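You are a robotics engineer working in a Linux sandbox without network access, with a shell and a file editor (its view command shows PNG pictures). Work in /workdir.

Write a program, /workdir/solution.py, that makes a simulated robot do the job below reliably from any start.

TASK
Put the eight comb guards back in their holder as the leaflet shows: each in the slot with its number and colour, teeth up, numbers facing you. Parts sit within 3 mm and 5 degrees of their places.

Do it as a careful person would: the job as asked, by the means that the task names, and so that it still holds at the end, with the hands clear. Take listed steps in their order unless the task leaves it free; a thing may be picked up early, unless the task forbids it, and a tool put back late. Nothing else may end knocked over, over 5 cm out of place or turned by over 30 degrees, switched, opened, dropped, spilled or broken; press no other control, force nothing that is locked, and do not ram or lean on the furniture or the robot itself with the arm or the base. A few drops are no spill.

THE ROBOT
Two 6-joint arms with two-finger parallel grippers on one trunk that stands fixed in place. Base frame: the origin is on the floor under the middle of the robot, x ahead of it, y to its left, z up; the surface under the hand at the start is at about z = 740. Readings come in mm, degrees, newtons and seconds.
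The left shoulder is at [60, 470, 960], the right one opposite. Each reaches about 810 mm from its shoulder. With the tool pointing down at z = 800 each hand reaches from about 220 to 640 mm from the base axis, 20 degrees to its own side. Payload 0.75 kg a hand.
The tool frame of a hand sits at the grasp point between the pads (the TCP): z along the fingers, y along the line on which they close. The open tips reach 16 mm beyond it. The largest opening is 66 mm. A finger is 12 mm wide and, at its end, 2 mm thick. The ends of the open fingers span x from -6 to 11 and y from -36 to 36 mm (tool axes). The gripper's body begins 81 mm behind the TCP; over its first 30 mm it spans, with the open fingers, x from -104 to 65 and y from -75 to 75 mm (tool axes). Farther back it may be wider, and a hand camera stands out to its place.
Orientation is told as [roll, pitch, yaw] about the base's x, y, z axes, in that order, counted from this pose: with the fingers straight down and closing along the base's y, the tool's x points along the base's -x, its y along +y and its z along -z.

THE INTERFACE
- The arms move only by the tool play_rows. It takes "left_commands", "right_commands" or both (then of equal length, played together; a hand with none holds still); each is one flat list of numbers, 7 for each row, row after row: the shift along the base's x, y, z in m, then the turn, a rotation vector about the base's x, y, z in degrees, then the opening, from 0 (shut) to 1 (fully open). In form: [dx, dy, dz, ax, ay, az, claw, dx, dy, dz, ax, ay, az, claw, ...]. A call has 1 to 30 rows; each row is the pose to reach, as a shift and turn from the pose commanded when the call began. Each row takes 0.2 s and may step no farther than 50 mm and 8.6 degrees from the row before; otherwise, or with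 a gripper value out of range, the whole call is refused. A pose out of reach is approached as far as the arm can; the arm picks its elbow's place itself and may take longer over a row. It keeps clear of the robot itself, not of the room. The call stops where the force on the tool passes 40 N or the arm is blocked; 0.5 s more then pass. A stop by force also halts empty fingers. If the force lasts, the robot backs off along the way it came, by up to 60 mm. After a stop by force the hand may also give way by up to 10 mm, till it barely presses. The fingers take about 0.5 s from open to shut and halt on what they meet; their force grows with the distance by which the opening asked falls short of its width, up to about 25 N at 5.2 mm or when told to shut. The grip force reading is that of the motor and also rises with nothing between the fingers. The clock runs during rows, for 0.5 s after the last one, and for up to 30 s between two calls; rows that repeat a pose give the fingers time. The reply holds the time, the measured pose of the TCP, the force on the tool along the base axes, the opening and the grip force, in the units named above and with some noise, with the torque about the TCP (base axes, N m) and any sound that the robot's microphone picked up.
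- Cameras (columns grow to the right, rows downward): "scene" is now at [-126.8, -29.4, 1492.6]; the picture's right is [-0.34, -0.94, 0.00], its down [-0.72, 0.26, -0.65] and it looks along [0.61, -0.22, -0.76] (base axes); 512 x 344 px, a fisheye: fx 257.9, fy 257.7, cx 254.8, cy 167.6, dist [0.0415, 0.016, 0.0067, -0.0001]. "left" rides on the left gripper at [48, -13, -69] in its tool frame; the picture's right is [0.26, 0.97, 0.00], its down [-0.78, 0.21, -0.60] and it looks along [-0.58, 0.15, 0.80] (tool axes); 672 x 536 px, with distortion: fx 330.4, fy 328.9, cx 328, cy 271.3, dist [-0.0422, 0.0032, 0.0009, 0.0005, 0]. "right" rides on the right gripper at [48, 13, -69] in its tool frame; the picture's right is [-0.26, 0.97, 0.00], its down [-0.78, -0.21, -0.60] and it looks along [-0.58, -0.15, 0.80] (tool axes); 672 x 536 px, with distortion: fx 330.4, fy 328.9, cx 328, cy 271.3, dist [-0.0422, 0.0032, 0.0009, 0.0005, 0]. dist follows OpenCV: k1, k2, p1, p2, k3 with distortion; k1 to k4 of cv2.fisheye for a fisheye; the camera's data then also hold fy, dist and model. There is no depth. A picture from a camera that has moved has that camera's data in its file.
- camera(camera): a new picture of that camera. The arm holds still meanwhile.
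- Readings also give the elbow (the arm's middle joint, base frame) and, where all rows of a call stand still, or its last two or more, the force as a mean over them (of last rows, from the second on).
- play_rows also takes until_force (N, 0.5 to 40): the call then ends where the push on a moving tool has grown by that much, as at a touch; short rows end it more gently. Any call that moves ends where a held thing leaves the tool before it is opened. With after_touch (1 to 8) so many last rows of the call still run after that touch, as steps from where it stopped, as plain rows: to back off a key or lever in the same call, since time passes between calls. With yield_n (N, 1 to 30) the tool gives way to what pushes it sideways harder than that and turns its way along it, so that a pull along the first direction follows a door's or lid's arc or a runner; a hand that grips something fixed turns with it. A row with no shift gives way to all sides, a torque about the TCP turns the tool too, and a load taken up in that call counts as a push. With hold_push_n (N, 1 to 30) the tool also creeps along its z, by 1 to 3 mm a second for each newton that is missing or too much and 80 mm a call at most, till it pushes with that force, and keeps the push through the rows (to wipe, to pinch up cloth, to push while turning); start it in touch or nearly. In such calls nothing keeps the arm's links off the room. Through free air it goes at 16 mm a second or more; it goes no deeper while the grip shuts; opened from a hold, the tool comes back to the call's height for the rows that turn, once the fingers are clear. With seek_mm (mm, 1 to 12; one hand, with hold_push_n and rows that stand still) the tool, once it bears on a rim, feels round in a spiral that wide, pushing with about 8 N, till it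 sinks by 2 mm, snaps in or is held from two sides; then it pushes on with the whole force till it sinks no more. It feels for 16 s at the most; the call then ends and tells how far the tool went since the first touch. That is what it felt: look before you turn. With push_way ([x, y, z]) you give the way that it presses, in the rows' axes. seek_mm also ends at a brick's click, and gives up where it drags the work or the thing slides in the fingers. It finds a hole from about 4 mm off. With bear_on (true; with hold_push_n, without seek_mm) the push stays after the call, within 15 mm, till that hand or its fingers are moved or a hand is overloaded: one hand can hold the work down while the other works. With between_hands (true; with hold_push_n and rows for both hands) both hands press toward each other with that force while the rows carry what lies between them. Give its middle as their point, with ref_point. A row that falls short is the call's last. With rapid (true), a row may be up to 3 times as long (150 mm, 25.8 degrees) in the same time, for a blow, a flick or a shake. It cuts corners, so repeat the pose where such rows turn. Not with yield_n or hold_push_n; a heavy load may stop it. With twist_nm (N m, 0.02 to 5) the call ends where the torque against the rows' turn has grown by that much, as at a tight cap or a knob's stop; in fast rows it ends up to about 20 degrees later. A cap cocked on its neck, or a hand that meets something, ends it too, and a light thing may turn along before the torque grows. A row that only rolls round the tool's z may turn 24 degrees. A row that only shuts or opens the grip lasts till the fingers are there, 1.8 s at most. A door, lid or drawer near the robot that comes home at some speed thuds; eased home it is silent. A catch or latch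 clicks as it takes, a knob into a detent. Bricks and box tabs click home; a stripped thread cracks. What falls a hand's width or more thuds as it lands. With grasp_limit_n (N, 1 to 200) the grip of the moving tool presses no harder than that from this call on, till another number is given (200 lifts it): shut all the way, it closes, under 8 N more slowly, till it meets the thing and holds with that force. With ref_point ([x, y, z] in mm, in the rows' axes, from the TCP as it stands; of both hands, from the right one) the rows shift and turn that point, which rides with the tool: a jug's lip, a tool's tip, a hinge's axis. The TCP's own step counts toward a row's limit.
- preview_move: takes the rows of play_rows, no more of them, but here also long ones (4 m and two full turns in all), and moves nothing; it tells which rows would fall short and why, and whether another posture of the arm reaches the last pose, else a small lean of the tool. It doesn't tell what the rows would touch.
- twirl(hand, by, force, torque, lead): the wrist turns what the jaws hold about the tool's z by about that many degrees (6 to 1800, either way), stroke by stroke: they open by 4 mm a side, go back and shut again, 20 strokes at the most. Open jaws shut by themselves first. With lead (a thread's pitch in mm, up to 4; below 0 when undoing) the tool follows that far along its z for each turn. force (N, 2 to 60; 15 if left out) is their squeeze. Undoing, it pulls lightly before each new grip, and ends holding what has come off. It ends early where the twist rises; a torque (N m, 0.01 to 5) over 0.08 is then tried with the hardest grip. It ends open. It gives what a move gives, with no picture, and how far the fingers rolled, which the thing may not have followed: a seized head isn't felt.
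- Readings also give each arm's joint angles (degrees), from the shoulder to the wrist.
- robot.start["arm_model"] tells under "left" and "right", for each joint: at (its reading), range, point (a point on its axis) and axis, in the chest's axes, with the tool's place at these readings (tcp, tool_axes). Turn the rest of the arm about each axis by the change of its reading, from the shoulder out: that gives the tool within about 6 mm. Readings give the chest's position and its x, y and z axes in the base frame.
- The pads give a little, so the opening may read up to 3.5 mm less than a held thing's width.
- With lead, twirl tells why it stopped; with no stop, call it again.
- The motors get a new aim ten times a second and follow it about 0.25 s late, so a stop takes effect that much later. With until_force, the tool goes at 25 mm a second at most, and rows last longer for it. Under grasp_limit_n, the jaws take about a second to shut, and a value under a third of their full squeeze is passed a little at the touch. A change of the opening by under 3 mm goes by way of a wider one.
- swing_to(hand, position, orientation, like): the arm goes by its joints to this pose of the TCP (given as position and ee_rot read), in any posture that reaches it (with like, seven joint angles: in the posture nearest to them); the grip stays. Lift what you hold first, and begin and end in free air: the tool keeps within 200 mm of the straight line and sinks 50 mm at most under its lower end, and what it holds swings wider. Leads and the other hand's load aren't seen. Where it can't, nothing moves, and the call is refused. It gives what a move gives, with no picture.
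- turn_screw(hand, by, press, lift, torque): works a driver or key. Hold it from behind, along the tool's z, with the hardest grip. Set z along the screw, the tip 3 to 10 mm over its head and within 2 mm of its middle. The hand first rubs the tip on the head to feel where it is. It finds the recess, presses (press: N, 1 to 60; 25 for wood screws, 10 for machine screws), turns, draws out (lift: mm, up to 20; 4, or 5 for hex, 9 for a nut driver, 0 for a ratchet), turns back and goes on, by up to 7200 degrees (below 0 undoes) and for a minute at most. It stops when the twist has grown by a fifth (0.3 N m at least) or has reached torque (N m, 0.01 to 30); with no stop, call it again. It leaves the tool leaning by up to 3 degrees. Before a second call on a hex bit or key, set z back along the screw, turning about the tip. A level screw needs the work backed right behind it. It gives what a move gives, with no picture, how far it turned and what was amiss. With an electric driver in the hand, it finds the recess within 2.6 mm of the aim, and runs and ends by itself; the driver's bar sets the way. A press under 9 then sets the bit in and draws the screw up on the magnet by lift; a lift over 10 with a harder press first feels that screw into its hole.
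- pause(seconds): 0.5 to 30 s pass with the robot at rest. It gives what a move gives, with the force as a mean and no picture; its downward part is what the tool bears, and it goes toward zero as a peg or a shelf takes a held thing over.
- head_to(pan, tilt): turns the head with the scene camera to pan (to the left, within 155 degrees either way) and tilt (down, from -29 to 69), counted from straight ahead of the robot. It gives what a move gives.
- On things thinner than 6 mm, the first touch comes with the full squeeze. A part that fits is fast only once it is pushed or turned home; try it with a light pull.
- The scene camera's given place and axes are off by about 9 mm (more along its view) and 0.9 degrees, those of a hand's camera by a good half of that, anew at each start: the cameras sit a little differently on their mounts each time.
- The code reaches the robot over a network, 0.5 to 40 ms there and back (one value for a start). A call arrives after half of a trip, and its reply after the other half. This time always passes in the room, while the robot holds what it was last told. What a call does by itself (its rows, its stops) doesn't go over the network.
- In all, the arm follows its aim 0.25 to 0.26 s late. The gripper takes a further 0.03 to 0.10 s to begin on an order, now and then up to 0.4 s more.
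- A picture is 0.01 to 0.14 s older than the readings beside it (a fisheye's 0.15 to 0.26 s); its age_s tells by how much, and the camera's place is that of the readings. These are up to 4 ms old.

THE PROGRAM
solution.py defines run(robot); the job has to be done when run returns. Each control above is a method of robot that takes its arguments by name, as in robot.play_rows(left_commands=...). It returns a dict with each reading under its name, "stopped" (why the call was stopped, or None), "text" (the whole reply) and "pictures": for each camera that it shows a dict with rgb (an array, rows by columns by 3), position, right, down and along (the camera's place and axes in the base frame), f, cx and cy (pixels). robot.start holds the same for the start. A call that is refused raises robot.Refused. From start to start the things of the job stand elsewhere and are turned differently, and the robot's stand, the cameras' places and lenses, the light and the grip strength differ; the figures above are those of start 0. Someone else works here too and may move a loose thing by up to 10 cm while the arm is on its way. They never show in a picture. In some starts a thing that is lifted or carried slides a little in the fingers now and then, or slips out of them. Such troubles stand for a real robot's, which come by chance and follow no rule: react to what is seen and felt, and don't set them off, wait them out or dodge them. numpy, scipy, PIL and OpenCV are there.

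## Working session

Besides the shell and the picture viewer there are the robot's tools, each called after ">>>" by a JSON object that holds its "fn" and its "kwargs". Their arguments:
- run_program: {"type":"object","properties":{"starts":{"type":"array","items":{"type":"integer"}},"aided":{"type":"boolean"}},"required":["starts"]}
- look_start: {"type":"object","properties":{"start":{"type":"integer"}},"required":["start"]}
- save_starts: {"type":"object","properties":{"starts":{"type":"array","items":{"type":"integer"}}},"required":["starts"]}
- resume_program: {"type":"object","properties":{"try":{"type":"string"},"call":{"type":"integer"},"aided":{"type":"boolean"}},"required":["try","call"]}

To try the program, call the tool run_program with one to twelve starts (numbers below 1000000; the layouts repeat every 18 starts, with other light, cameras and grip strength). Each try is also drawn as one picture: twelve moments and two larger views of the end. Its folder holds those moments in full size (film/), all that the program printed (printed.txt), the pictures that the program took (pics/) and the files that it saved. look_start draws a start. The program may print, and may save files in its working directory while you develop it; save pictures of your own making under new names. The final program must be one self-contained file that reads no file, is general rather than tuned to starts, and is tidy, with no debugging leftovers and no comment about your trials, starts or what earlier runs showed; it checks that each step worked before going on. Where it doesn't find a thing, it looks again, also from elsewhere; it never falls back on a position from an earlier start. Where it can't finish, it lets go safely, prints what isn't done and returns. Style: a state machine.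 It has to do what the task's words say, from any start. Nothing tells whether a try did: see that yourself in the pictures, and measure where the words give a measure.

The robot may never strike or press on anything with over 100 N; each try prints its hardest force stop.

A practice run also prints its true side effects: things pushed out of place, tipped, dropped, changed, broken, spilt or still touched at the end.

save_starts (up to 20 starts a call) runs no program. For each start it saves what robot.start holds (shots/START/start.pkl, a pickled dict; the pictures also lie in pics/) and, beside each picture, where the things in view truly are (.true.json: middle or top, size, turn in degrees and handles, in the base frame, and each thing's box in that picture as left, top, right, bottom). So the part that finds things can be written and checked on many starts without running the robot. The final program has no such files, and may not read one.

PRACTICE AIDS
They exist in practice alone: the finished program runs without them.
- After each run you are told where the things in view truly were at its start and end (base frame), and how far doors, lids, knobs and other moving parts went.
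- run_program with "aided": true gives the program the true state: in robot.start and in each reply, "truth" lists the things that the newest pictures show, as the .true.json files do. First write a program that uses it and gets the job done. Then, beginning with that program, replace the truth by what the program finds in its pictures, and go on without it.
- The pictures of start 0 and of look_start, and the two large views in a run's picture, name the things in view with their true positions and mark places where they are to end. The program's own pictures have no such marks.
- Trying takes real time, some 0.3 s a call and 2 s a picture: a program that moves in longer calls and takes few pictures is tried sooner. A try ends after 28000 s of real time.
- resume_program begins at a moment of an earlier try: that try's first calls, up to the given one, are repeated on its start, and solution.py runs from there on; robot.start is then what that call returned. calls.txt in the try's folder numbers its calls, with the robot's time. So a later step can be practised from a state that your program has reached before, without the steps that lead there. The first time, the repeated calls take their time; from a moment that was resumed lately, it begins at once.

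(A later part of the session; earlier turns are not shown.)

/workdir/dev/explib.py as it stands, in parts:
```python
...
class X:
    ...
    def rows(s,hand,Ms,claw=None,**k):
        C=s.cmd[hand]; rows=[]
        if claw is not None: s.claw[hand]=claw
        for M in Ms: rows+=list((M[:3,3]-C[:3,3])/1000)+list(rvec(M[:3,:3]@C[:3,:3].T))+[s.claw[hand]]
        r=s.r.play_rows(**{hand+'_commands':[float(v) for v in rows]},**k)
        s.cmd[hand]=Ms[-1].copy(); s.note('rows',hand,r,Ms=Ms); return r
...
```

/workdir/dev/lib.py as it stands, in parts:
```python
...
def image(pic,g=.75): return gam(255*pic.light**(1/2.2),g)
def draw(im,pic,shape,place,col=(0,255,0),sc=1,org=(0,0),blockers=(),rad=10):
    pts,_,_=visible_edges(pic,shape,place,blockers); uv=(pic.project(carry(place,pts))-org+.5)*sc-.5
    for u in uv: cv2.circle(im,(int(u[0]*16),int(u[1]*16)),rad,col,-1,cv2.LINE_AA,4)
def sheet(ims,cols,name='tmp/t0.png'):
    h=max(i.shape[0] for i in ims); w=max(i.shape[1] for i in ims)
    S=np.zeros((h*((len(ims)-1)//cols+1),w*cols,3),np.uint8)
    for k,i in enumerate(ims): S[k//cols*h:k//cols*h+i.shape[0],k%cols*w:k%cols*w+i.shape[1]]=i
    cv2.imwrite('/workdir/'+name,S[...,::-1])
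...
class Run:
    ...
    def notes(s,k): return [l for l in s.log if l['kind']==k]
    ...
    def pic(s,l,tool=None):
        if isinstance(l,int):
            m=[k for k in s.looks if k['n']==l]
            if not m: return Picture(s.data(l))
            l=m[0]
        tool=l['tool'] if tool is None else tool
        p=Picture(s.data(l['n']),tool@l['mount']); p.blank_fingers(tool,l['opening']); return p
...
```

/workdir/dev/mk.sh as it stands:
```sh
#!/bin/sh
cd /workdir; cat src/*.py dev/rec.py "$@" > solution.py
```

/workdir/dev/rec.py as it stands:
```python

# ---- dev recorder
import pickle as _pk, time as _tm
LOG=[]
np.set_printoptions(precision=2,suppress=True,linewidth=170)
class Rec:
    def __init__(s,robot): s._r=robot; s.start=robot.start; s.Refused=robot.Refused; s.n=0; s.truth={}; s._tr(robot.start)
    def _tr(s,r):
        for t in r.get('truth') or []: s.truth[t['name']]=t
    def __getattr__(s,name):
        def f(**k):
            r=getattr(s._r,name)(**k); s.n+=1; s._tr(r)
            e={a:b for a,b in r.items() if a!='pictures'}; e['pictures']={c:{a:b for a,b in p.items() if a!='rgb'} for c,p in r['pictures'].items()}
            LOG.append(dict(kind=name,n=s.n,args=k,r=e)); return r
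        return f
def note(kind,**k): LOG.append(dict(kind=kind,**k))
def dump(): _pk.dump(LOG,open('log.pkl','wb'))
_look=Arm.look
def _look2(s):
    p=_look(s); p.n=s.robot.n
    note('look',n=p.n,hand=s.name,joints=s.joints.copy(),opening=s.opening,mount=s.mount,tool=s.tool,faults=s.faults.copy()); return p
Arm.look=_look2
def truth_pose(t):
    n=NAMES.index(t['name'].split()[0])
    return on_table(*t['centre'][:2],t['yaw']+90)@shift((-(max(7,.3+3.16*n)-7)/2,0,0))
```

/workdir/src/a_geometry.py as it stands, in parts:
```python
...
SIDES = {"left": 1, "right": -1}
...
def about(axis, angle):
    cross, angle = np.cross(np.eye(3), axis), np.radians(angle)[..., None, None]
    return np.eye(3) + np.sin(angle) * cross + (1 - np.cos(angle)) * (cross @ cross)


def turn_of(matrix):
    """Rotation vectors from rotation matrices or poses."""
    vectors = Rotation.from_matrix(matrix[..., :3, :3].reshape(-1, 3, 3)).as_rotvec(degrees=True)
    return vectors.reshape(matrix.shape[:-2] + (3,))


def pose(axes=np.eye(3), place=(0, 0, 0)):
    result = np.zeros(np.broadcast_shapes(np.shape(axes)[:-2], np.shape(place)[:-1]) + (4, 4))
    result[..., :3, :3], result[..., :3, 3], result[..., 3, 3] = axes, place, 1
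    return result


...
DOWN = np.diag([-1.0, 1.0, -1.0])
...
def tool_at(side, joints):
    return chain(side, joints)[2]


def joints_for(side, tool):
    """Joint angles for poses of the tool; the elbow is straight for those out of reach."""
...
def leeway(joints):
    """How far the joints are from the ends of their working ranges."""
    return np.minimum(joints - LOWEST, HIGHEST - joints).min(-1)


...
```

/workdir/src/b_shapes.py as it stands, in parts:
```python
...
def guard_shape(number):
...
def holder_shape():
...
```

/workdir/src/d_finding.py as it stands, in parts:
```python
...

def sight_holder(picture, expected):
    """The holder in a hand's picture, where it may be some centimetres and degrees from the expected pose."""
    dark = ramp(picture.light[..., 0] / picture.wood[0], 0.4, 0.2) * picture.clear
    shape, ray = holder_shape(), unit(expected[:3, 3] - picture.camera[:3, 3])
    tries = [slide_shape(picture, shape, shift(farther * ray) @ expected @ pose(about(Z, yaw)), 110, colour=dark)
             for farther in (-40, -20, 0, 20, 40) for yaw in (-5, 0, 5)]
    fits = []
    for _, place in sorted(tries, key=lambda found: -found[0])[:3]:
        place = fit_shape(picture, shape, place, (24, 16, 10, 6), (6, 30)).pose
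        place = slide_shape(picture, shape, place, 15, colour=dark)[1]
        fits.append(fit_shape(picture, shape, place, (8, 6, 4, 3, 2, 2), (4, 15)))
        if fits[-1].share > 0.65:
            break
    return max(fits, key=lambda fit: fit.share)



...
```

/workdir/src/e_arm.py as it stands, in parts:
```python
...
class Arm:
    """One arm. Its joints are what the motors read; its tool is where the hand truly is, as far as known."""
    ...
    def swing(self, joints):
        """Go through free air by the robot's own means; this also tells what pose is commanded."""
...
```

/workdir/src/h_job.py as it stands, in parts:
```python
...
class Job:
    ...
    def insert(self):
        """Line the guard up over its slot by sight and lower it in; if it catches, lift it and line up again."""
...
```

```bash
cd /workdir && cat runs/016_start0/trace.txt | cut -c1-130
```

```text
  5 find_holder -> calibrate 1s 
 27   faults 7 550.7 34.7
 52   faults 14 550.0 32.2
 52 calibrate -> overview 14s 
 57 overview -> search 0s 
 59    fits_at 59 red 0.00 lead -0.46 616.9 303.5 763.8 up 0.0 -0.0 1.0 3.3s
 59    fits_at 59 teal 0.00 lead -0.42 581.5 391.5 766.3 up -0.0 -0.0 1.0 3.1s
 59    fits_at 59 green 0.70 lead 0.40 581.5 391.7 765.7 up -0.0 -0.0 1.0 0.7s
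 59    fits_at 59 white 0.27 lead 0.01 696.4 267.6 763.3 up 0.0 1.0 0.0 3.6s
 59    fits_at 59 orange 0.72 lead 0.23 616.5 303.5 766.2 up 0.0 0.0 1.0 0.7s
 63    fits_at 63 blue 0.71 lead 0.39 483.7 -174.6 764.2 up 0.0 0.0 1.0 0.7s
 67    fits_at 67 white 0.05 lead 0.01 408.5 465.2 761.4 up -0.0 1.0 0.0 3.8s
 67    fits_at 67 red 0.71 lead 0.55 458.2 406.8 763.9 up -0.0 -0.0 1.0 0.8s
 71    fits_at 71 yellow 0.58 lead 0.25 574.9 -303.8 764.9 up 0.0 -0.0 1.0 3.4s
 73    fits_at 73 yellow 0.62 lead 0.26 574.6 -304.1 765.6 up 0.0 -0.0 1.0 2.9s
 75    fits_at 75 white 0.78 lead 0.43 380.6 47.9 762.8 up 0.0 -0.0 1.0 1.0s
 75    holder 75 0.74/1036 0.0 0.0 0.1 -0.3 0.1 -0.4
 75    track 75 teal 0.44/584 -0.9 -21.0 -0.5 7.0 -21.2 2.7 0.7s
 75   forget teal
 75   seat teal False
 75    fits_at 75 teal 0.71 lead 0.19 456.0 79.9 764.4 up 0.0 -0.0 1.0 0.8s
 77    fits_at 77 pink 0.70 lead 0.22 314.7 -320.0 762.2 up -0.0 0.0 1.0 0.9s
 77 search -> choose 28s 
 77 == choose approach orange left W30@38u o62 >SLOT [0.2]  1s
 82    track 82 orange 0.84/624 -0.0 -0.1 -0.1 -0.7 -0.2 0.5 0.1s
 83 approach -> grip 0s 
 84    track 84 orange 0.81/596 0.0 -0.0 -0.2 0.1 -1.6 -0.1 0.1s
 88    track 88 orange 0.75/533 0.3 -1.1 0.0 0.4 0.6 0.1 0.1s
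 88 grip -> carry 0s open 42.1
 90    track 90 orange 0.76/533 0.0 -0.1 -0.0 -0.0 0.0 -0.0 0.2s
 90 carry -> insert 0s orange left W29@38u o62 >SLOT [0.0]
 92    track 92 orange 0.78/534 0.0 -0.1 0.1 0.0 -0.0 -0.0 0.1s
 92    holder 92 0.57/328 0.0 0.1 0.0 0.1 0.4 -0.2
 92   over (16.0, 0) 0.1 -0.1 0.1 -0.2 -0.3 -0.5 False q 48.5 60.4
 94    track 94 orange 0.79/483 -0.0 0.6 -0.0 -0.2 -0.0 0.0 0.1s
 94    holder 94 0.55/340 0.0 0.1 0.1 0.2 -0.2 -0.3
 94   over (7.0, 0) -0.0 0.4 -0.0 0.2 0.5 0.5 False q 49.2 60.8
 96    track 96 orange 0.75/467 -0.0 -0.0 -0.0 0.0 0.0 -0.0 0.1s
 96    holder 96 0.55/337 -0.0 0.1 -0.0 0.0 0.1 -0.1
 96   over (0, 0) 0.0 0.1 0.0 0.9 0.1 0.3 False q 49.7 61.3
 96 insert -> release 1s 
 99    holder 99 0.77/429 0.0 0.1 0.0 0.0 -0.0 -0.0
 99    track 99 orange 0.86/553 -0.1 -1.1 -0.1 0.3 -0.2 0.3 0.1s
 99   seat orange True
 99 release -> overview 0s 
103 overview -> choose 0s 
103 == choose approach blue right W0@38o o62 >(310,-80) [1.3]  3s
106    track 106 blue 0.72/644 0.1 -0.5 0.0 0.8 -0.2 -1.8 0.1s
107 approach -> grip 0s 
108    track 108 blue 0.66/608 0.1 -0.4 -0.1 -0.1 -0.8 -0.9 0.2s
112    track 112 blue 0.65/507 0.1 -0.3 0.2 0.4 -1.0 -0.4 0.1s
112 grip -> carry 0s open 42.1
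114    track 114 blue 0.69/507 -0.0 0.1 -0.0 -0.1 -0.0 0.0 0.1s
114 carry -> set_down 0s blue right W0@36o o62 >(310,-80) [0.0]
116    track 116 blue 0.61/507 0.0 -0.0 0.0 0.0 0.0 -0.0 0.1s
118 set_down -> release 0s dz -4.2
121    track 121 blue 0.66/622 0.2 -0.4 -0.1 -0.5 -0.1 -4.0 0.1s
121 release -> overview 0s 
125 overview -> choose 0s 
125 == choose approach blue left W50@45u o62 >SLOT [0.2]  1s
129    track 129 blue 0.80/645 0.1 0.1 -0.1 -0.2 -1.2 -3.1 0.1s
130 approach -> grip 0s 
131    track 131 blue 0.30/605 -0.1 -0.0 -0.5 12.6 2.0 -12.4 0.9s
131 !! grip Setback('the blue guard has moved')
135 recover -> overview 0s 
140 overview -> choose 0s 
140 == choose approach blue left W50@45u o62 >SLOT [0.2]  1s
144    track 144 blue 0.81/626 0.1 0.1 0.6 11.4 -0.7 -3.2 0.8s
144 approach -> choose 1s 
144 == choose approach blue left W50@45u o62 >SLOT [0.2]  1s
147    track 147 blue 0.81/645 0.0 0.1 -0.0 0.1 -0.2 -3.2 0.1s
148 approach -> grip 0s 
149    track 149 blue 0.30/607 -0.0 -0.0 -0.8 13.1 1.1 -12.3 0.8s
149 !! grip Setback('the blue guard has moved')
153 recover -> overview 0s 
158 overview -> choose 0s 
158 == choose approach blue left W50@45u o62 >SLOT [0.2]  1s
162    track 162 blue 0.80/626 0.1 0.1 0.9 11.3 -0.6 -3.3 0.9s
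162 approach -> choose 1s 
162 == choose approach blue left W50@45u o62 >SLOT [0.2]  1s
165    track 165 blue 0.82/646 0.1 0.1 -0.0 -0.1 -0.3 -2.9 0.2s
166 approach -> grip 0s 
167    track 167 blue 0.30/607 0.0 -0.0 -1.0 12.9 0.8 -12.0 1.0s
167 !! grip Setback('the blue guard has moved')
171 recover -> overview 0s 
176 overview -> choose 0s 
176 == choose approach blue left W50@45u o62 >SLOT [0.2]  1s
180    track 180 blue 0.81/626 0.1 0.1 1.1 10.8 -0.8 -3.3 0.9s
180 approach -> choose 1s 
180 == choose approach blue left W50@45u o62 >SLOT [0.2]  1s
183    track 183 blue 0.81/648 0.1 0.1 -0.1 0.1 -0.2 -3.3 0.2s
184 approach -> grip 0s 
185    track 185 blue 0.30/608 -0.1 0.0 -0.7 13.1 1.1 -12.5 0.9s
185   forget blue
185    fits_at 185 blue 0.80 lead 0.41 309.5 -80.5 762.9 up -0.0 0.0 1.0 1.3s
185 !! grip Setback("the blue guard isn't where it was")
189 recover -> overview 0s 
194 overview -> choose 0s 
194 == choose approach blue left W50@45u o62 >SLOT [0.2]  1s
198    track 198 blue 0.81/645 0.1 0.1 -0.0 0.4 0.1 -3.1 0.1s
199 approach -> grip 0s 
200    track 200 blue 0.29/607 -0.0 -0.0 -1.0 13.0 0.1 -12.0 1.0s
200   forget blue
200    fits_at 200 blue 0.80 lead 0.40 309.7 -80.6 762.7 up -0.0 0.0 1.0 1.3s
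200 !! grip Setback("the blue guard isn't where it was")
204 recover -> overview 0s 
209 overview -> choose 0s 
209 == choose approach red left W0@38o o62 >(410,320) [1.6]  3s
212    track 212 red 0.78/512 -0.2 0.5 0.2 -0.4 -0.0 -2.2 0.1s
213 approach -> grip 0s 
214    track 214 red 0.83/532 -0.1 0.3 -0.0 0.8 0.4 -0.6 0.2s
218    track 218 red 0.80/501 0.0 0.2 0.0 -0.3 0.6 0.3 0.1s
218 grip -> carry 0s open 42.1
221    track 221 red 0.77/502 -0.0 -0.0 0.0 0.0 -0.0 0.0 0.1s
221 carry -> set_down 0s red left W0@38o o62 >(410,320) [0.0]
223    track 223 red 0.72/502 0.0 0.0 0.0 -0.0 0.0 -0.0 0.1s
225 set_down -> release 0s dz -2.8
228    track 228 red 0.85/494 0.5 0.3 0.0 0.5 0.1 -2.5 0.1s
228 release -> overview 0s 
232 overview -> choose 0s 
232 == choose approach red left W60@38u o62 >SLOT [0.5]  1s
236    track 236 red 0.80/690 0.6 0.2 -0.1 -1.0 -0.7 -3.2 0.1s
237 approach -> grip 0s 
238    track 238 red 0.79/664 0.1 0.4 0.3 0.3 -0.8 0.2 0.2s
242    track 242 red 0.73/613 0.1 0.7 -0.1 -0.2 0.5 -0.0 0.2s
242 grip -> carry 1s open 42.1
246    track 246 red 0.77/613 -0.0 0.0 0.0 -0.1 -0.0 -0.1 0.1s
246 carry -> insert 1s red left W61@39u o62 >SLOT [0.5]
248    track 248 red 0.67/613 -0.1 -1.0 -0.0 0.7 0.0 0.1 0.2s
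248    holder 248 0.62/324 -0.1 -0.1 -0.1 0.5 -0.4 0.3
248   over (16.0, 0) 0.1 -0.7 -0.1 0.5 -0.3 -2.7 False q 64.0 45.7
250    track 250 red 0.68/613 -0.0 -0.1 0.0 0.1 -0.0 0.0 0.1s
250    holder 250 0.62/311 -0.1 -0.1 -0.1 0.6 -0.6 0.4
250   over (16.0, 0) 0.0 -0.1 -0.0 0.8 0.2 -0.9 False q 63.9 45.1
252    track 252 red 0.67/613 -0.0 0.0 0.0 -0.0 -0.0 -0.0 0.1s
252    holder 252 0.63/311 -0.1 -0.0 -0.1 0.4 -0.4 0.3
252   over (16.0, 0) 0.1 0.1 -0.0 0.4 0.1 -1.1 False q 63.9 45.1
254    track 254 red 0.68/613 0.0 -0.1 0.0 0.0 0.0 0.0 0.2s
254    holder 254 0.62/315 -0.0 -0.1 -0.1 0.5 -0.2 0.4
254   over (16.0, 0) 0.1 -0.2 -0.0 0.4 0.3 -1.4 False q 63.8 45.4
256    track 256 red 0.76/567 0.2 0.9 -0.0 -0.7 0.0 -0.0 0.1s
256    holder 256 0.62/364 -0.1 -0.1 -0.0 0.8 -0.4 0.3
256   over (7.0, 0) 0.3 0.8 -0.3 0.2 -0.5 2.1 False q 64.7 44.8
258    track 258 red 0.74/549 -0.0 0.2 0.0 -0.1 -0.0 0.0 0.1s
258    holder 258 0.62/411 -0.1 -0.0 -0.0 0.3 -0.5 0.2
258   over (0, 0) -0.1 0.0 0.1 0.1 0.4 0.1 False q 65.4 45.7
258 insert -> release 2s 
261    holder 261 0.67/558 -0.1 -0.1 0.0 0.3 -0.3 0.2
261    track 261 red 0.82/624 0.0 -0.5 0.0 -0.1 0.5 0.2 0.1s
261   seat red True
261 release -> overview 0s 
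266 overview -> choose 0s 
266 == choose approach white right W30@38u o62 >SLOT [0.5]  1s
269    track 269 white 0.76/769 -0.5 -0.1 -0.4 0.7 0.3 -2.3 0.2s
270 approach -> grip 0s 
271    track 271 white 0.75/747 -0.0 -0.2 -0.2 1.4 0.4 0.1 0.2s
275    track 275 white 0.75/665 -0.2 -0.5 0.0 -0.1 -1.1 -0.5 0.1s
275 grip -> carry 0s open 42.1
277    track 277 white 0.74/665 0.0 -0.2 0.1 0.1 -0.0 -0.0 0.1s
277 carry -> insert 0s white right W29@37u o62 >SLOT [0.4]
279    track 279 white 0.69/665 0.0 -0.0 0.0 -0.0 0.0 0.0 0.1s
279    holder 279 0.45/187 -0.0 0.0 0.1 -0.0 -0.5 -0.5
279   over (16.0, 0) 0.2 -0.1 -0.3 0.5 1.5 2.9 False q 57.4 42.5
281    track 281 white 0.70/665 -0.0 -0.0 -0.0 -0.0 0.0 0.0 0.1s
281    holder 281 0.51/199 -0.1 0.0 0.1 0.2 -0.5 -0.7
281   over (16.0, 0) -0.2 -0.0 0.1 0.2 -1.3 -2.3 False q 57.5 43.4
283    track 283 white 0.69/665 0.0 0.0 0.0 0.0 0.0 -0.0 0.1s
283    holder 283 0.46/188 -0.0 0.0 0.2 0.0 -0.5 -0.5
283   over (16.0, 0) 0.1 -0.1 0.0 0.5 1.0 1.8 False q 57.4 42.7
285    track 285 white 0.69/665 -0.0 -0.0 -0.0 -0.0 0.0 0.0 0.1s
285    holder 285 0.51/199 -0.0 0.0 0.1 0.1 -0.4 -0.6
285   over (16.0, 0) -0.2 0.2 -0.0 -0.7 -0.5 -0.2 False q 57.5 42.9
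287    track 287 white 0.73/619 -0.0 0.5 -0.0 -0.2 -0.0 0.0 0.1s
287    holder 287 0.49/205 -0.0 0.0 0.1 0.2 -0.4 -0.6
287   over (7.0, 0) -0.2 0.3 0.2 0.2 -0.6 0.9 False q 58.0 43.6
289    track 289 white 0.75/603 -0.0 -0.0 -0.0 0.0 -0.0 -0.0 0.2s
289    holder 289 0.47/233 -0.0 0.0 0.1 0.1 -0.4 -0.5
289   over (0, 0) 0.1 -0.3 -0.2 0.6 -0.2 0.1 False q 58.0 45.2
289 insert -> release 1s 
292    holder 292 0.75/315 -0.0 0.0 0.1 -0.1 -0.4 -0.4
292    track 292 white 0.79/694 0.0 -1.1 0.9 0.7 -0.1 0.2 0.1s
292   seat white True
292 release -> overview 0s 
296 overview -> choose 0s 
296 == choose approach yellow right W30@38u o62 >(410,0) [1.1]  2s
299    track 299 yellow 0.63/427 -0.5 -0.1 -0.2 0.8 -0.4 -0.6 0.1s
299    track 299 yellow 0.26/447 0.1 -0.0 2.9 1.4 -0.1 1.8 0.1s
300 approach -> grip 0s 
301    track 301 yellow 0.64/423 -0.3 -0.1 -0.0 -0.1 0.3 -0.8 0.1s
301    track 301 yellow 0.22/442 0.2 -0.0 3.5 1.4 -0.2 1.7 0.1s
305    track 305 yellow 0.76/353 -0.2 -0.7 -0.0 -0.0 0.2 -0.1 0.1s
305 grip -> carry 0s open 42.1
308    track 308 yellow 0.77/353 -0.0 0.0 0.0 -0.1 -0.0 -0.0 0.1s
308 carry -> set_down 0s yellow right W29@38u o62 >(410,0) [0.0]
310    track 310 yellow 0.78/353 -0.0 -0.0 -0.0 -0.0 0.0 0.0 0.1s
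312 set_down -> release 0s dz -2.7
315    track 315 yellow 0.71/427 0.1 -0.3 0.1 -0.3 0.1 -2.4 0.1s
315    track 315 yellow 0.37/437 0.0 0.1 0.1 -0.3 -0.1 -0.3 0.1s
315 release -> overview 0s 
319 overview -> choose 0s 
319 == choose approach yellow left W30@38u o62 >SLOT [0.0]  1s
322    track 322 yellow 0.76/427 -0.2 -0.2 0.0 0.0 -0.7 -2.0 0.1s
322    track 322 yellow 0.43/437 0.0 0.0 0.1 -0.4 0.1 -0.4 0.1s
323 approach -> grip 0s 
324    track 324 yellow 0.77/397 -0.1 0.1 -0.1 -1.1 -1.1 0.6 0.1s
324    track 324 yellow 0.43/434 0.1 -0.2 0.1 -0.3 0.1 -0.3 0.1s
328    track 328 yellow 0.77/351 0.3 -1.4 0.0 0.2 1.1 0.1 0.1s
328 grip -> carry 0s open 42.1
330    track 330 yellow 0.79/351 0.0 0.0 0.0 0.0 0.0 0.0 0.1s
330 carry -> insert 0s yellow left W28@37u o62 >SLOT [0.0]
332    track 332 yellow 0.79/351 0.0 -0.1 0.0 0.0 0.0 -0.0 0.1s
332    holder 332 0.69/459 -0.0 -0.1 0.0 0.2 -0.1 -0.0
332   over (16.0, 0) -0.1 -0.2 -0.1 0.8 -0.2 0.8 False q 40.7 79.6
334    track 334 yellow 0.78/351 0.0 -0.0 -0.0 -0.0 -0.0 0.0 0.1s
334    holder 334 0.72/467 -0.0 -0.1 0.0 -0.0 -0.0 -0.2
334   over (16.0, 0) 0.1 0.2 -0.0 -0.5 0.6 -1.4 False q 40.9 79.5
336    track 336 yellow 0.79/351 0.0 0.0 0.0 0.0 0.0 -0.0 0.1s
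336    holder 336 0.73/476 -0.0 -0.1 -0.0 -0.0 -0.2 -0.3
336   over (16.0, 0) -0.1 0.1 -0.3 -0.0 -1.1 -0.5 False q 40.9 79.4
338    track 338 yellow 0.79/351 -0.0 -0.0 -0.0 -0.0 -0.0 0.0 0.1s
338    holder 338 0.72/463 -0.1 -0.1 -0.0 -0.0 -0.2 0.2
338   over (16.0, 0) 0.0 0.1 0.1 0.1 0.2 -0.2 False q 40.8 79.5
340    track 340 yellow 0.75/304 -0.1 0.7 -0.1 -0.0 -0.0 -0.1 0.1s
340    holder 340 0.64/429 -0.1 -0.2 0.1 0.4 -0.5 0.1
340   over (7.0, 0) 0.1 0.6 -0.1 0.3 -0.0 0.6 False q 41.8 79.5
342    track 342 yellow 0.76/288 -0.0 0.1 0.0 0.0 0.0 -0.0 0.1s
342    holder 342 0.63/416 -0.1 -0.1 -0.1 0.0 -0.4 -0.3
342   over (0, 0) 0.1 -0.1 0.0 1.1 -0.5 0.3 False q 42.5 80.0
342 insert -> release 1s 
345    holder 345 0.82/781 -0.1 -0.1 0.0 0.1 -0.3 -0.2
345    track 345 yellow 0.82/361 -0.0 -0.9 0.2 0.8 -0.4 0.4 0.1s
345   seat yellow True
345 release -> overview 0s 
349 overview -> choose 0s 
349 == choose approach teal left W-10@38u o62 >(410,80) [1.0]  3s
352    track 352 teal 0.65/494 -0.4 0.1 -0.6 0.6 -0.2 -1.5 0.1s
352    track 352 teal 0.41/447 0.2 0.1 -0.2 1.1 -0.1 -2.7 0.1s
353 approach -> grip 0s 
354    track 354 teal 0.64/492 -0.3 0.1 0.1 0.4 0.5 -0.4 0.1s
354    track 354 teal 0.38/452 0.3 0.0 -0.5 1.3 -0.2 -2.6 0.1s
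358    track 358 teal 0.62/435 -0.4 0.1 0.3 -0.2 -1.0 -0.0 0.1s
358 grip -> carry 0s open 42.1
360    track 360 teal 0.73/435 -0.0 -0.1 -0.0 0.0 -0.0 0.1 0.1s
360 carry -> set_down 0s teal left W-10@39u o62 >(410,80) [0.0]
362    track 362 teal 0.66/435 -0.0 -0.1 0.1 0.0 -0.0 0.0 0.1s
364 set_down -> release 0s dz -2.0
367    track 367 teal 0.76/495 -0.3 -0.3 0.3 0.2 0.1 -2.0 0.1s
367    track 367 teal 0.47/463 0.1 0.2 -0.2 1.3 -0.1 -3.1 0.1s
367 release -> overview 0s 
372 overview -> choose 0s 
372 == choose approach teal left W55@38u o62 >SLOT [0.0]  1s
376    track 376 teal 0.72/442 -0.2 0.1 0.8 -2.0 -1.0 -2.3 0.1s
376    track 376 teal 0.54/460 0.2 -0.2 0.3 1.7 -0.1 0.9 0.1s
377 approach -> grip 0s 
378    track 378 teal 0.72/431 -0.3 0.1 -0.5 0.9 -0.9 -0.2 0.1s
378    track 378 teal 0.51/458 0.3 -0.1 0.3 1.6 -0.1 0.5 0.1s
382    track 382 teal 0.79/390 0.2 -0.4 0.1 0.5 1.2 -0.3 0.1s
382 grip -> carry 0s open 42.1
384    track 384 teal 0.75/389 0.0 1.5 0.1 -0.6 0.0 -0.1 0.1s
384 carry -> insert 0s teal left W56@37u o62 >SLOT [0.0]
386    track 386 teal 0.74/389 0.1 -2.8 0.1 1.1 0.0 0.2 0.1s
386    holder 386 0.62/571 -0.1 0.1 0.0 -0.2 -0.5 0.1
386   over (16.0, 0) 0.3 -2.8 0.2 1.7 0.9 -2.7 False q 48.1 80.9
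388    track 388 teal 0.73/389 -0.1 -0.1 -0.2 -0.1 -0.1 0.0 0.1s
388    holder 388 0.65/577 -0.1 0.1 -0.0 -0.3 -0.5 0.0
388   over (16.0, 0) 0.1 -0.1 -0.3 -1.2 0.1 -1.0 False q 47.2 80.3
390    track 390 teal 0.70/389 -0.0 0.0 -0.0 0.1 -0.0 -0.0 0.1s
390    holder 390 0.65/535 -0.1 0.1 0.0 -0.0 -0.4 0.3
390   over (16.0, 0) 0.0 0.2 0.0 -0.6 0.5 -1.5 False q 47.4 79.8
392    track 392 teal 0.73/389 0.2 0.1 0.3 -0.0 0.1 0.0 0.1s
392    holder 392 0.65/563 -0.0 0.2 0.1 -0.3 -0.5 -0.1
392   over (16.0, 0) 0.1 -0.2 0.1 1.1 -0.5 0.9 False q 47.4 79.5
394    track 394 teal 0.76/344 -0.1 1.0 -0.2 -0.4 -0.0 -0.1 0.1s
394    holder 394 0.62/564 -0.1 0.1 -0.0 -0.2 -0.4 -0.0
394   over (7.0, 0) -0.2 0.9 -0.2 0.2 -0.2 2.5 False q 48.1 79.9
396    track 396 teal 0.76/326 -0.0 0.1 -0.2 -0.1 -0.0 -0.0 0.1s
396    holder 396 0.65/544 -0.1 0.1 -0.1 0.0 -0.6 0.1
396   over (0, 0) 0.0 0.2 -0.2 0.3 0.4 0.2 False q 49.5 79.9
396 insert -> release 1s 
399    holder 399 0.64/787 -0.1 0.0 -0.0 0.0 -0.9 0.0
399    track 399 teal 0.79/376 0.1 -1.1 0.1 -0.1 0.4 0.3 0.1s
399   seat teal True
399 release -> overview 0s 
404 overview -> choose 0s 
404 == choose approach pink right W40@38u o62 >SLOT [0.3]  1s
408    track 408 pink 0.74/511 0.4 0.0 -0.1 -0.1 0.2 -4.2 0.1s
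408    track 408 pink 0.45/553 -0.3 -0.1 0.0 -0.3 0.1 -0.4 0.1s
409 approach -> grip 0s 
410    track 410 pink 0.68/482 0.1 0.0 -0.0 0.7 -0.7 -0.7 0.1s
410    track 410 pink 0.43/488 -0.5 -0.0 -0.3 -0.3 0.1 -0.3 0.1s
414    track 414 pink 0.75/441 0.2 -1.0 -0.3 0.4 1.3 -0.1 0.1s
414 grip -> carry 0s open 42.1
416    track 416 pink 0.74/440 -0.1 -0.0 -0.0 -0.1 -0.0 -0.1 0.1s
416 carry -> insert 0s pink right W39@39u o62 >SLOT [0.3]
418    track 418 pink 0.77/440 -0.0 0.0 -0.0 -0.0 -0.0 0.0 0.1s
418    holder 418 0.62/472 0.0 -0.0 0.1 0.0 -0.2 -0.4
418   over (16.0, 0) -0.1 0.0 -0.0 -1.0 1.2 2.4 False q 58.4 48.4
420    track 420 pink 0.76/440 0.0 0.0 0.0 0.0 0.0 -0.0 0.1s
420    holder 420 0.63/466 0.0 0.0 0.1 0.0 -0.1 -0.3
420   over (16.0, 0) 0.1 -0.1 -0.0 0.6 0.2 1.4 False q 58.3 48.7
422    track 422 pink 0.75/440 -0.0 -0.0 -0.0 0.0 -0.0 -0.0 0.1s
422    holder 422 0.60/437 -0.0 0.0 0.1 0.2 -0.3 -0.4
422   over (16.0, 0) 0.0 -0.1 -0.2 0.2 -0.6 -0.9 False q 58.4 49.1
424    track 424 pink 0.78/390 0.1 0.6 0.0 -0.1 0.0 -0.0 0.1s
424    holder 424 0.55/398 0.1 -0.1 0.2 0.2 -0.1 -0.2
424   over (7.0, 0) 0.1 0.6 -0.1 0.3 0.0 1.3 False q 59.1 49.1
426    track 426 pink 0.77/374 0.0 0.1 0.1 -0.0 0.0 0.0 0.1s
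426    holder 426 0.55/398 0.0 -0.2 0.1 0.0 -0.4 -0.2
426   over (0, 0) 0.1 0.2 0.1 0.8 -0.4 0.5 False q 59.5 50.0
426 insert -> release 1s 
429    holder 429 0.70/760 -0.0 0.0 0.1 0.1 0.1 -0.5
429    track 429 pink 0.81/445 0.0 -1.2 0.2 0.7 -0.3 0.5 0.1s
429   seat pink True
429 release -> overview 0s 
433 overview -> choose 0s 
433 == choose approach green left W-20@38o o62 >(410,0) [1.2]  2s
436    track 436 green 0.82/357 -0.3 0.1 -0.0 0.5 0.3 -0.0 0.1s
437 approach -> grip 0s 
438    track 438 green 0.74/563 -0.3 0.2 0.1 -0.0 -0.7 0.5 0.1s
442    track 442 green 0.83/459 -0.4 -0.2 0.1 0.5 -0.1 -0.5 0.1s
442 grip -> carry 0s open 42.1
444    track 444 green 0.77/459 -0.0 -0.0 0.0 0.0 -0.0 -0.1 0.1s
444 carry -> set_down 0s green left W-20@38o o62 >(410,0) [0.0]
446    track 446 green 0.78/459 0.0 -0.0 0.0 0.0 0.0 -0.0 0.1s
448 set_down -> release 0s dz -1.8
451    track 451 green 0.82/356 -0.2 -0.0 0.1 0.3 -0.0 -1.5 0.1s
451 release -> overview 0s 
456 overview -> choose 0s 
456 == choose approach green right W55@38u o62 >SLOT [0.1]  1s
460    track 460 green 0.81/548 -0.6 0.1 0.4 0.0 0.4 -2.4 0.1s
461 approach -> grip 0s 
462    track 462 green 0.85/527 -0.5 0.0 -0.2 0.9 0.7 0.8 0.1s
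466    track 466 green 0.80/475 -0.1 0.0 -0.1 0.1 0.4 -0.1 0.1s
466 grip -> carry 0s open 42.1
470    track 470 green 0.66/483 -0.0 -0.3 -0.2 0.1 -0.0 -0.1 0.1s
470 carry -> insert 1s green right W55@37u o62 >SLOT [0.1]
472    track 472 green 0.69/482 0.0 -0.6 0.1 0.3 0.0 0.0 0.1s
472    holder 472 0.71/144 -0.0 -0.0 -0.0 0.3 -0.2 -0.4
472   over (16.0, 0) 0.1 -0.7 0.1 0.1 0.8 1.6 False q 47.7 79.8
474    track 474 green 0.66/482 -0.0 0.0 0.0 0.0 -0.0 -0.0 0.1s
474    holder 474 0.58/156 -0.0 -0.0 0.0 0.3 -0.3 -0.4
474   over (16.0, 0) -0.3 0.1 -0.1 -2.0 -0.3 -1.1 False q 47.7 79.8
476    track 476 green 0.66/482 0.0 -0.0 0.0 -0.0 0.0 0.0 0.1s
476    holder 476 0.65/145 0.0 -0.0 -0.0 0.5 -0.1 -0.6
476   over (16.0, 0) 0.1 -0.2 0.1 0.4 0.1 0.3 False q 47.8 79.7
478    track 478 green 0.77/427 0.0 1.1 -0.1 -0.5 0.0 -0.0 0.1s
478    holder 478 0.67/155 -0.0 -0.0 0.1 -0.0 -0.3 -0.6
478   over (7.0, 0) 0.2 0.9 0.0 -0.1 0.3 1.6 False q 48.7 79.6
480    track 480 green 0.72/414 -0.0 0.0 -0.0 -0.0 -0.0 0.0 0.1s
480    holder 480 0.63/215 -0.0 -0.0 0.1 -0.1 -0.2 -0.4
480   over (0, 0) 0.0 0.0 0.0 0.0 -0.4 1.9 False q 49.6 80.0
480 insert -> release 1s 
483    holder 483 0.69/295 -0.0 -0.0 -0.0 0.3 -0.4 -0.1
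483    track 483 green 0.78/480 -0.0 -1.0 0.1 0.2 -0.3 0.2 0.1s
483   seat green True
483 release -> overview 0s 
488 overview -> choose 0s 
488 == choose inspect green right W55@37u o62 >SLOT [0.1]  0s
490    holder 490 0.80/1019 -0.0 -0.0 -0.1 0.0 -0.4 0.2
490    track 490 yellow 0.68/206 -0.3 -1.6 -0.1 1.0 -0.7 0.3 0.1s
490   seat yellow True
490    holder 490 0.80/1019 -0.0 -0.0 -0.1 0.0 -0.4 0.2
490    track 490 teal 0.71/399 -0.2 -1.1 -0.0 0.0 0.4 0.2 0.1s
490   seat teal True
490    holder 490 0.80/1019 -0.0 -0.0 -0.1 0.0 -0.4 0.2
490    track 490 orange 0.84/531 -0.1 -0.9 -0.0 0.1 -0.5 0.4 0.1s
490   seat orange True
492    holder 492 0.77/744 -0.1 0.0 -0.0 0.2 -0.7 0.6
492    track 492 pink 0.76/297 0.0 -1.2 0.1 0.8 -0.3 0.0 0.1s
492   seat pink True
492    holder 492 0.77/744 -0.1 0.0 -0.0 0.2 -0.7 0.6
492    track 492 green 0.78/425 -0.0 -0.8 0.1 0.1 0.0 0.4 0.1s
492   seat green True
492    holder 492 0.77/744 -0.1 0.0 -0.0 0.2 -0.7 0.6
492    track 492 red 0.80/637 -0.2 -1.1 0.0 0.0 0.5 0.3 0.1s
492   seat red True
492    holder 492 0.77/744 -0.1 0.0 -0.0 0.2 -0.7 0.6
492    track 492 white 0.89/527 -0.1 -1.0 0.8 0.5 0.2 0.3 0.1s
492   seat white True
492 inspect -> finish 1s 
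```

View /workdir/runs/016_start0/film.png

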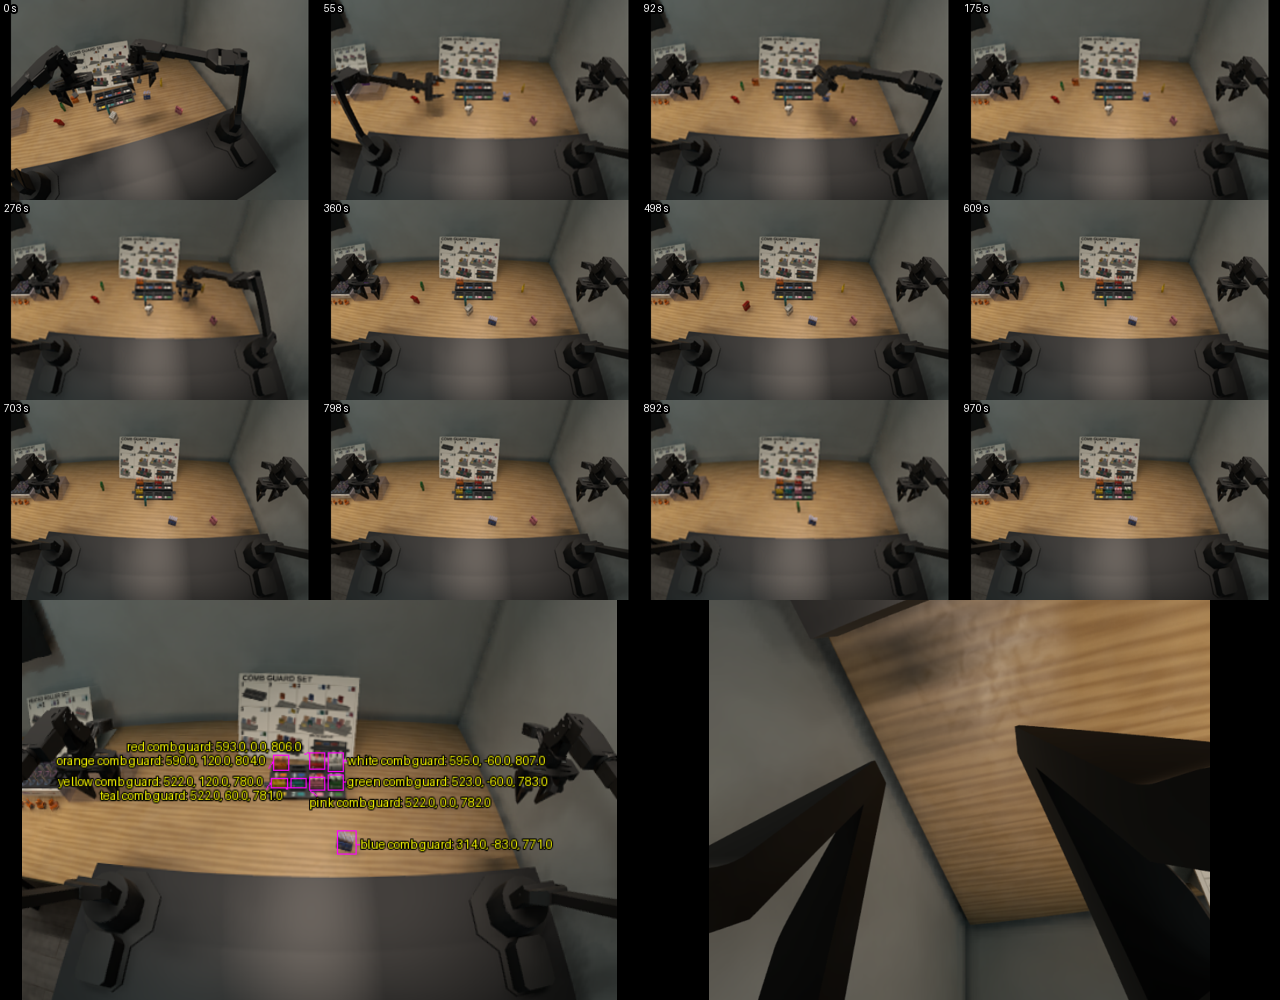

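```bash
cd /workdir && export OMP_NUM_THREADS=1 OPENBLAS_NUM_THREADS=1 && cat > tmp/v.py <<'E'
import sys; sys.path.insert(0,'dev')
from lib import *
R=Run(sys.argv[1]); ims=[]; over='-o' in sys.argv
for a in sys.argv[2:]:
    if a[0]=='-': continue
    p=R.pic(int(a)); im=image(p,.65)
    if over:
        for f in R.notes('fit'):
            if f['n']==int(a) and f['share']>0:
                draw(im,p,guard_shape(f['what']),f['pose'])
                if '-e' in sys.argv and 'expected' in f: draw(im,p,guard_shape(f['what']),f['expected'],(255,0,0))
        for f in R.notes('hfit'):
            if f['n']==int(a): draw(im,p,holder_shape(),f['pose'],(255,0,255))
    cv2.putText(im,a,(5,20),0,.7,(0,255,0),2); ims.append(im)
sheet(ims,2 if len(ims)<5 else 3)
if len(ims)>4:
    im=cv2.imread('/workdir/tmp/t0.png'); cv2.imwrite('/workdir/tmp/t0.png',cv2.resize(im,None,fx=.67,fy=.67,interpolation=cv2.INTER_AREA))
E
python3 tmp/v.py 016_start0 -o -e 129 131; cat > tmp/q.py <<'E'
import sys; sys.path.insert(0,'dev')
from lib import *
R=Run(sys.argv[1])
for n in range(int(sys.argv[2]),int(sys.argv[3])+1):
    c=R.calls[n]; r=c['r']
    h=[k.split('_')[0] for k in c['args'] if k.endswith('_commands')]
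    if h:
        h=h[0]; rows=np.array(c['args'][h+'_commands']).reshape(-1,7)
        print(n,h,len(rows),'last',rows[-1]*[1000,1000,1000,1,1,1,66],'pos',np.array(r[h+'_position']),'q',np.delete(r[h+'_joint angles'],2),'w',r[h+'_width'],'F',np.array(r[h+'_contact_force']),r['stopped'] or '')
    else: print(n,c['kind'],c['args'] if c['kind']!='swing_to' else c['args']['hand'])
E
python3 tmp/q.py 016_start0 126 135; python3 -c "
import sys; sys.path.insert(0,'dev')
from lib import *
R=Run('016_start0'); print(R.calls[130]['r']['text'])"
```

```text
126 left 30 last [   6.47 -537.13 -213.42  -10.45  -47.5   -18.81   50.  ] pos [258.  -61.3 829.6] q [ 82.8  41.5  85.7 -63.5  46.9 106.5] w 50.1 F [-2.7 14.   5.2] 
127 left 2 last [ 1.79  0.7  10.71 -0.73 -0.14  0.31 50.  ] pos [257.7 -62.5 829.7] q [ 82.9  41.6  85.6 -63.8  46.7 106.6] w 50.1 F [-0.1 -8.  -1.9] 
128 left 2 last [ 0.  0.  0.  0.  0.  0. 62.] pos [257.4 -62.3 829.2] q [ 82.9  41.5  85.7 -63.5  46.6 106.7] w 62.1 F [-0.5 -7.4 -1.9] 
129 camera {'camera': 'left'}
130 left 8 last [ 23.31 -10.37 -23.49  -0.01  -0.02  -0.1   62.  ] pos [257.2 -64.4 825.3] q [ 83.   42.3  85.  -63.7  46.6 106.3] w 62.1 F [-2.1 13.6  4.5] 
131 camera {'camera': 'left'}
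132 left 3 last [ 0.  0.  0.  0.  0.  0. 66.] pos [257.3 -64.7 825.5] q [ 83.   42.4  85.  -63.7  46.6 106.5] w 66.0 F [0.  3.8 0.8] 
133 left 6 last [-41.31  14.01  33.96   0.27  -0.06  -0.14  66.  ] pos [218.4 -50.8 849.2] q [ 87.5  37.1  89.5 -61.2  50.4 106.4] w 66.0 F [ 0.1 -3.2 -2.2] 
134 left 7 last [-20.9    7.73  37.95   1.03  -0.02  -0.53  66.  ] pos [197.7 -44.6 889.1] q [ 90.   31.9  90.  -57.2  54.9 101.6] w 66.0 F [-0.9 -9.6 -0.8] 
135 swing_to left
t: 311.7
left_position: [257.2, -64.4, 825.3]
left_ee_rot: [-0.8, -47.7, -20.1]
left_contact_force: [-2.1, 13.6, 4.5]
left_ft_torque: [0.05, 0.01, 0.08]
left_width: 62.1
left_grasp_force: 0.1
left_joint angles: [83.0, 42.3, 0.0, 85.0, -63.7, 46.6, 106.3]
left_elbow: [90.0, 226.3, 1141.9]
left hand out of reach, approached as far as the arm can: row 3 (row 3: the arm would meet the robot's body; short by 7.0 mm and 0.0 degrees)
right_position: [248.9, -470.2, 1048.4]
right_ee_rot: [-0.1, 0.4, 0.1]
right_contact_force: [-1.0, -0.7, 1.4]
right_ft_torque: [0.01, -0.02, -0.01]
right_width: 62.1
right_grasp_force: 0.0
right_joint angles: [0.0, -32.2, 0.0, 121.7, -0.1, 91.0, -0.1]
right_elbow: [-50.0, -470.0, 1246.1]
left joints allow a turn about the tool's z of: [0.0, -40.0]
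chest position: [-0.2, 0.0, 960.0]
chest axes: [[1.0, 0.0, 0.0], [0.0, 1.0, 0.0], [0.0, 0.0, 1.0]]
head pan, tilt: [0.0, 50.1]
```

View /workdir/tmp/t0.png

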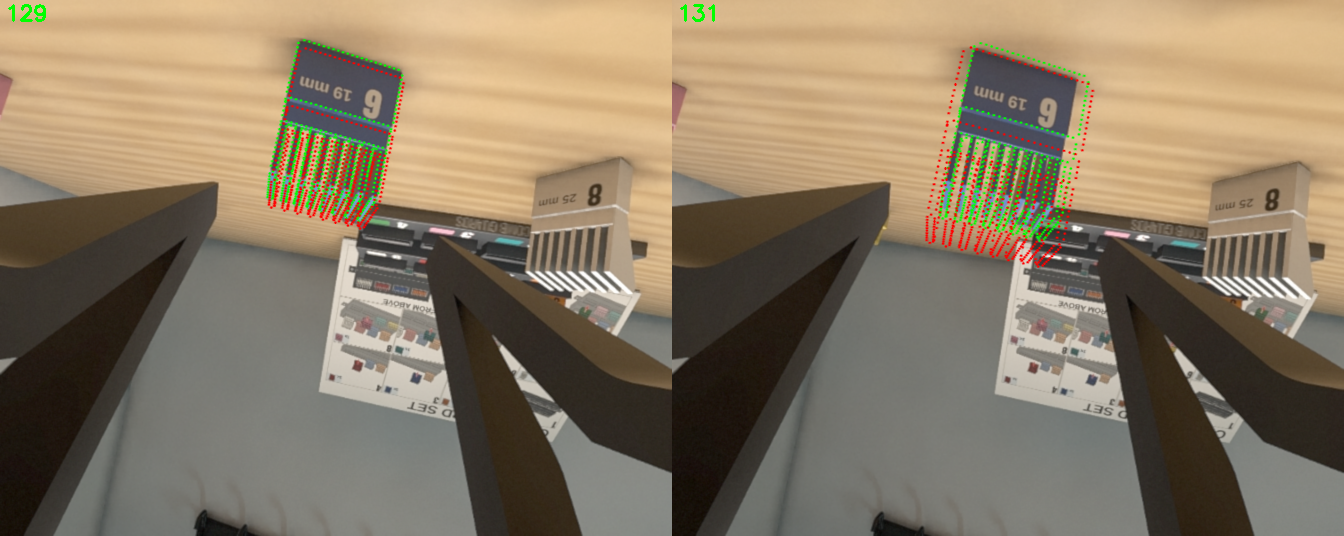

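```bash
cd /workdir && cat > dev/e10.py <<'E'
def run(robot):
    robot=Rec(robot)
    try:
        arms=[Arm(robot,n) for n in SIDES]
        for a in arms: a.swing(a.rest)
        a=arms[0]; rng=np.random.default_rng(1)
        home=pose(about(Y,-30)@DOWN,(380,150,960)); a.swing(joints_for(1,home))
        def prev(tools):
            s=tool_at(1,a.command)
            flat=np.c_[(tools[:,:3,3]-s[:3,3])/1000,turn_of(tools[:,:3,:3]@s[:3,:3].T),np.ones(len(tools))]
            return robot.preview_move(left_commands=flat.ravel().tolist())
        R=about(Z,-20)@about(Y,-48)@DOWN
        r=prev(pose(R,[(258,-62,z) for z in range(900,740,-10)])); print(r['text']); print([k for k in r])
        r=prev(pose(R,[(x,-62,790) for x in range(400,200,-10)])); print(r['text'])
        r=prev(pose(DOWN,[(x,100,790) for x in range(400,100,-10)])); print(r['text'])
    finally: dump()
E
sh dev/mk.sh dev/e10.py
```

```text
(no output)
```

>>> {"fn": "run_program", "kwargs": {"starts": [0], "aided": true}}

```text
start 0: the program ran to its end; ended at 5 s after 6 calls; force stops 0; side effects: none; picture: runs/017_start0/film.png
truly, at the start (base frame, mm): yellow comb guard middle [574.0, -305.0, 766.0], turned -16.0 degrees; teal comb guard middle [456.0, 78.0, 767.0], turned 6.0 degrees; pink comb guard middle [314.0, -321.0, 768.0], turned -149.0 degrees; green comb guard middle [582.0, 391.0, 769.0], turned 17.0 degrees; orange comb guard middle [620.0, 301.0, 770.0], turned -90.0 degrees; blue comb guard middle [488.0, -177.0, 771.0], turned -101.0 degrees; red comb guard middle [455.0, 407.0, 772.0], turned 67.0 degrees; white comb guard middle [385.0, 53.0, 773.0], turned -36.0 degrees
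truly, at the end (base frame, mm): yellow comb guard middle [574.0, -305.0, 766.0], turned -16.0 degrees; teal comb guard middle [456.0, 78.0, 767.0], turned 6.0 degrees; pink comb guard middle [314.0, -321.0, 768.0], turned -149.0 degrees; green comb guard middle [582.0, 391.0, 769.0], turned 17.0 degrees; orange comb guard middle [620.0, 301.0, 770.0], turned -90.0 degrees; blue comb guard middle [488.0, -177.0, 771.0], turned -101.0 degrees; red comb guard middle [455.0, 407.0, 772.0], turned 67.0 degrees; white comb guard middle [385.0, 53.0, 773.0], turned -36.0 degrees; comb guard leaflet middle [768.0, 72.0, 873.0], turned -95.0 degrees
left hand would fall short: row 9, 10, 11, 12, 13, 14, 15, 16 (row 9: the arm would meet the robot's body; short by 11.0 mm and 0.0 degrees; no clear posture reaches the last pose from here)
['stopped', 'text', 'left hand would fall short', 'truth', 'pictures']
left hand would fall short: row 13, 14, 15, 16, 17, 18, 19, 20 (row 13: the arm would meet the robot's body; short by 4.0 mm and 0.0 degrees; no clear posture reaches the last pose from here)
left hand would fall short: row 21, 22, 23, 24, 25, 26, 27, 28, 29, 30 (row 21: the arm would meet the robot's body; short by 5.0 mm and 0.0 degrees; no clear posture reaches the last pose from here)
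```

```bash
cd /workdir && cat > dev/e10.py <<'E'
import re
def run(robot):
    robot=Rec(robot); out=[]
    try:
        arms=[Arm(robot,n) for n in SIDES]
        for a in arms: a.swing(a.rest)
        rng=np.random.default_rng(1)
        for a in arms:
          for roll in (0,180):
            home=pose(about(Z,-40*a.side)@about(Y,-30)@about(Z,roll)@DOWN,(400,150*a.side,960)); a.swing(joints_for(a.side,home))
            s=tool_at(a.side,a.command); k=0
            while k<130:
                R=about(Z,rng.uniform(-130,60)*a.side)@about(Y,-rng.uniform(0,75))@about(Z,roll+rng.choice([0,1])*rng.uniform(-90,90))@DOWN
                y=rng.uniform(-150,450)*a.side; z=rng.uniform(748,850)
                xs=np.arange(440,140,-10.)
                tools=pose(R,[(x,y,z) for x in xs]); q=joints_for(a.side,tools)
                ok=leeway(q)>2
                if not ok[:12].all() or np.abs(q[0]-a.command).max()>110: continue
                tools=tools[:ok.argmin() if not ok.all() else 30]
                flat=np.c_[(tools[:,:3,3]-s[:3,3])/1000,turn_of(tools[:,:3,:3]@s[:3,:3].T),np.full(len(tools),rng.choice([.6,.94]))]
                r=robot._r.preview_move(**{a.name+'_commands':flat.ravel().tolist()}); k+=1
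                out.append((a.side,tools,flat[0,6],r['text']))
          a.swing(a.rest)
    finally: _pk.dump(out,open('scan.pkl','wb'))
E
sh dev/mk.sh dev/e10.py
```

```text
(no output)
```

>>> {"fn": "run_program", "kwargs": {"starts": [0], "aided": true}}

```text
start 0: the program ran to its end; ended at 22 s after 528 calls; force stops 0; side effects: none; picture: runs/018_start0/film.png
truly, at the start (base frame, mm): yellow comb guard middle [574.0, -305.0, 766.0], turned -16.0 degrees; teal comb guard middle [456.0, 78.0, 767.0], turned 6.0 degrees; pink comb guard middle [314.0, -321.0, 768.0], turned -149.0 degrees; green comb guard middle [582.0, 391.0, 769.0], turned 17.0 degrees; orange comb guard middle [620.0, 301.0, 770.0], turned -90.0 degrees; blue comb guard middle [488.0, -177.0, 771.0], turned -101.0 degrees; red comb guard middle [455.0, 407.0, 772.0], turned 67.0 degrees; white comb guard middle [385.0, 53.0, 773.0], turned -36.0 degrees
truly, at the end (base frame, mm): yellow comb guard middle [574.0, -305.0, 766.0], turned -16.0 degrees; teal comb guard middle [456.0, 78.0, 767.0], turned 6.0 degrees; pink comb guard middle [314.0, -321.0, 768.0], turned -149.0 degrees; green comb guard middle [582.0, 391.0, 769.0], turned 17.0 degrees; orange comb guard middle [620.0, 301.0, 770.0], turned -90.0 degrees; blue comb guard middle [488.0, -177.0, 771.0], turned -101.0 degrees; red comb guard middle [455.0, 407.0, 772.0], turned 67.0 degrees; white comb guard middle [385.0, 53.0, 773.0], turned -36.0 degrees
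```

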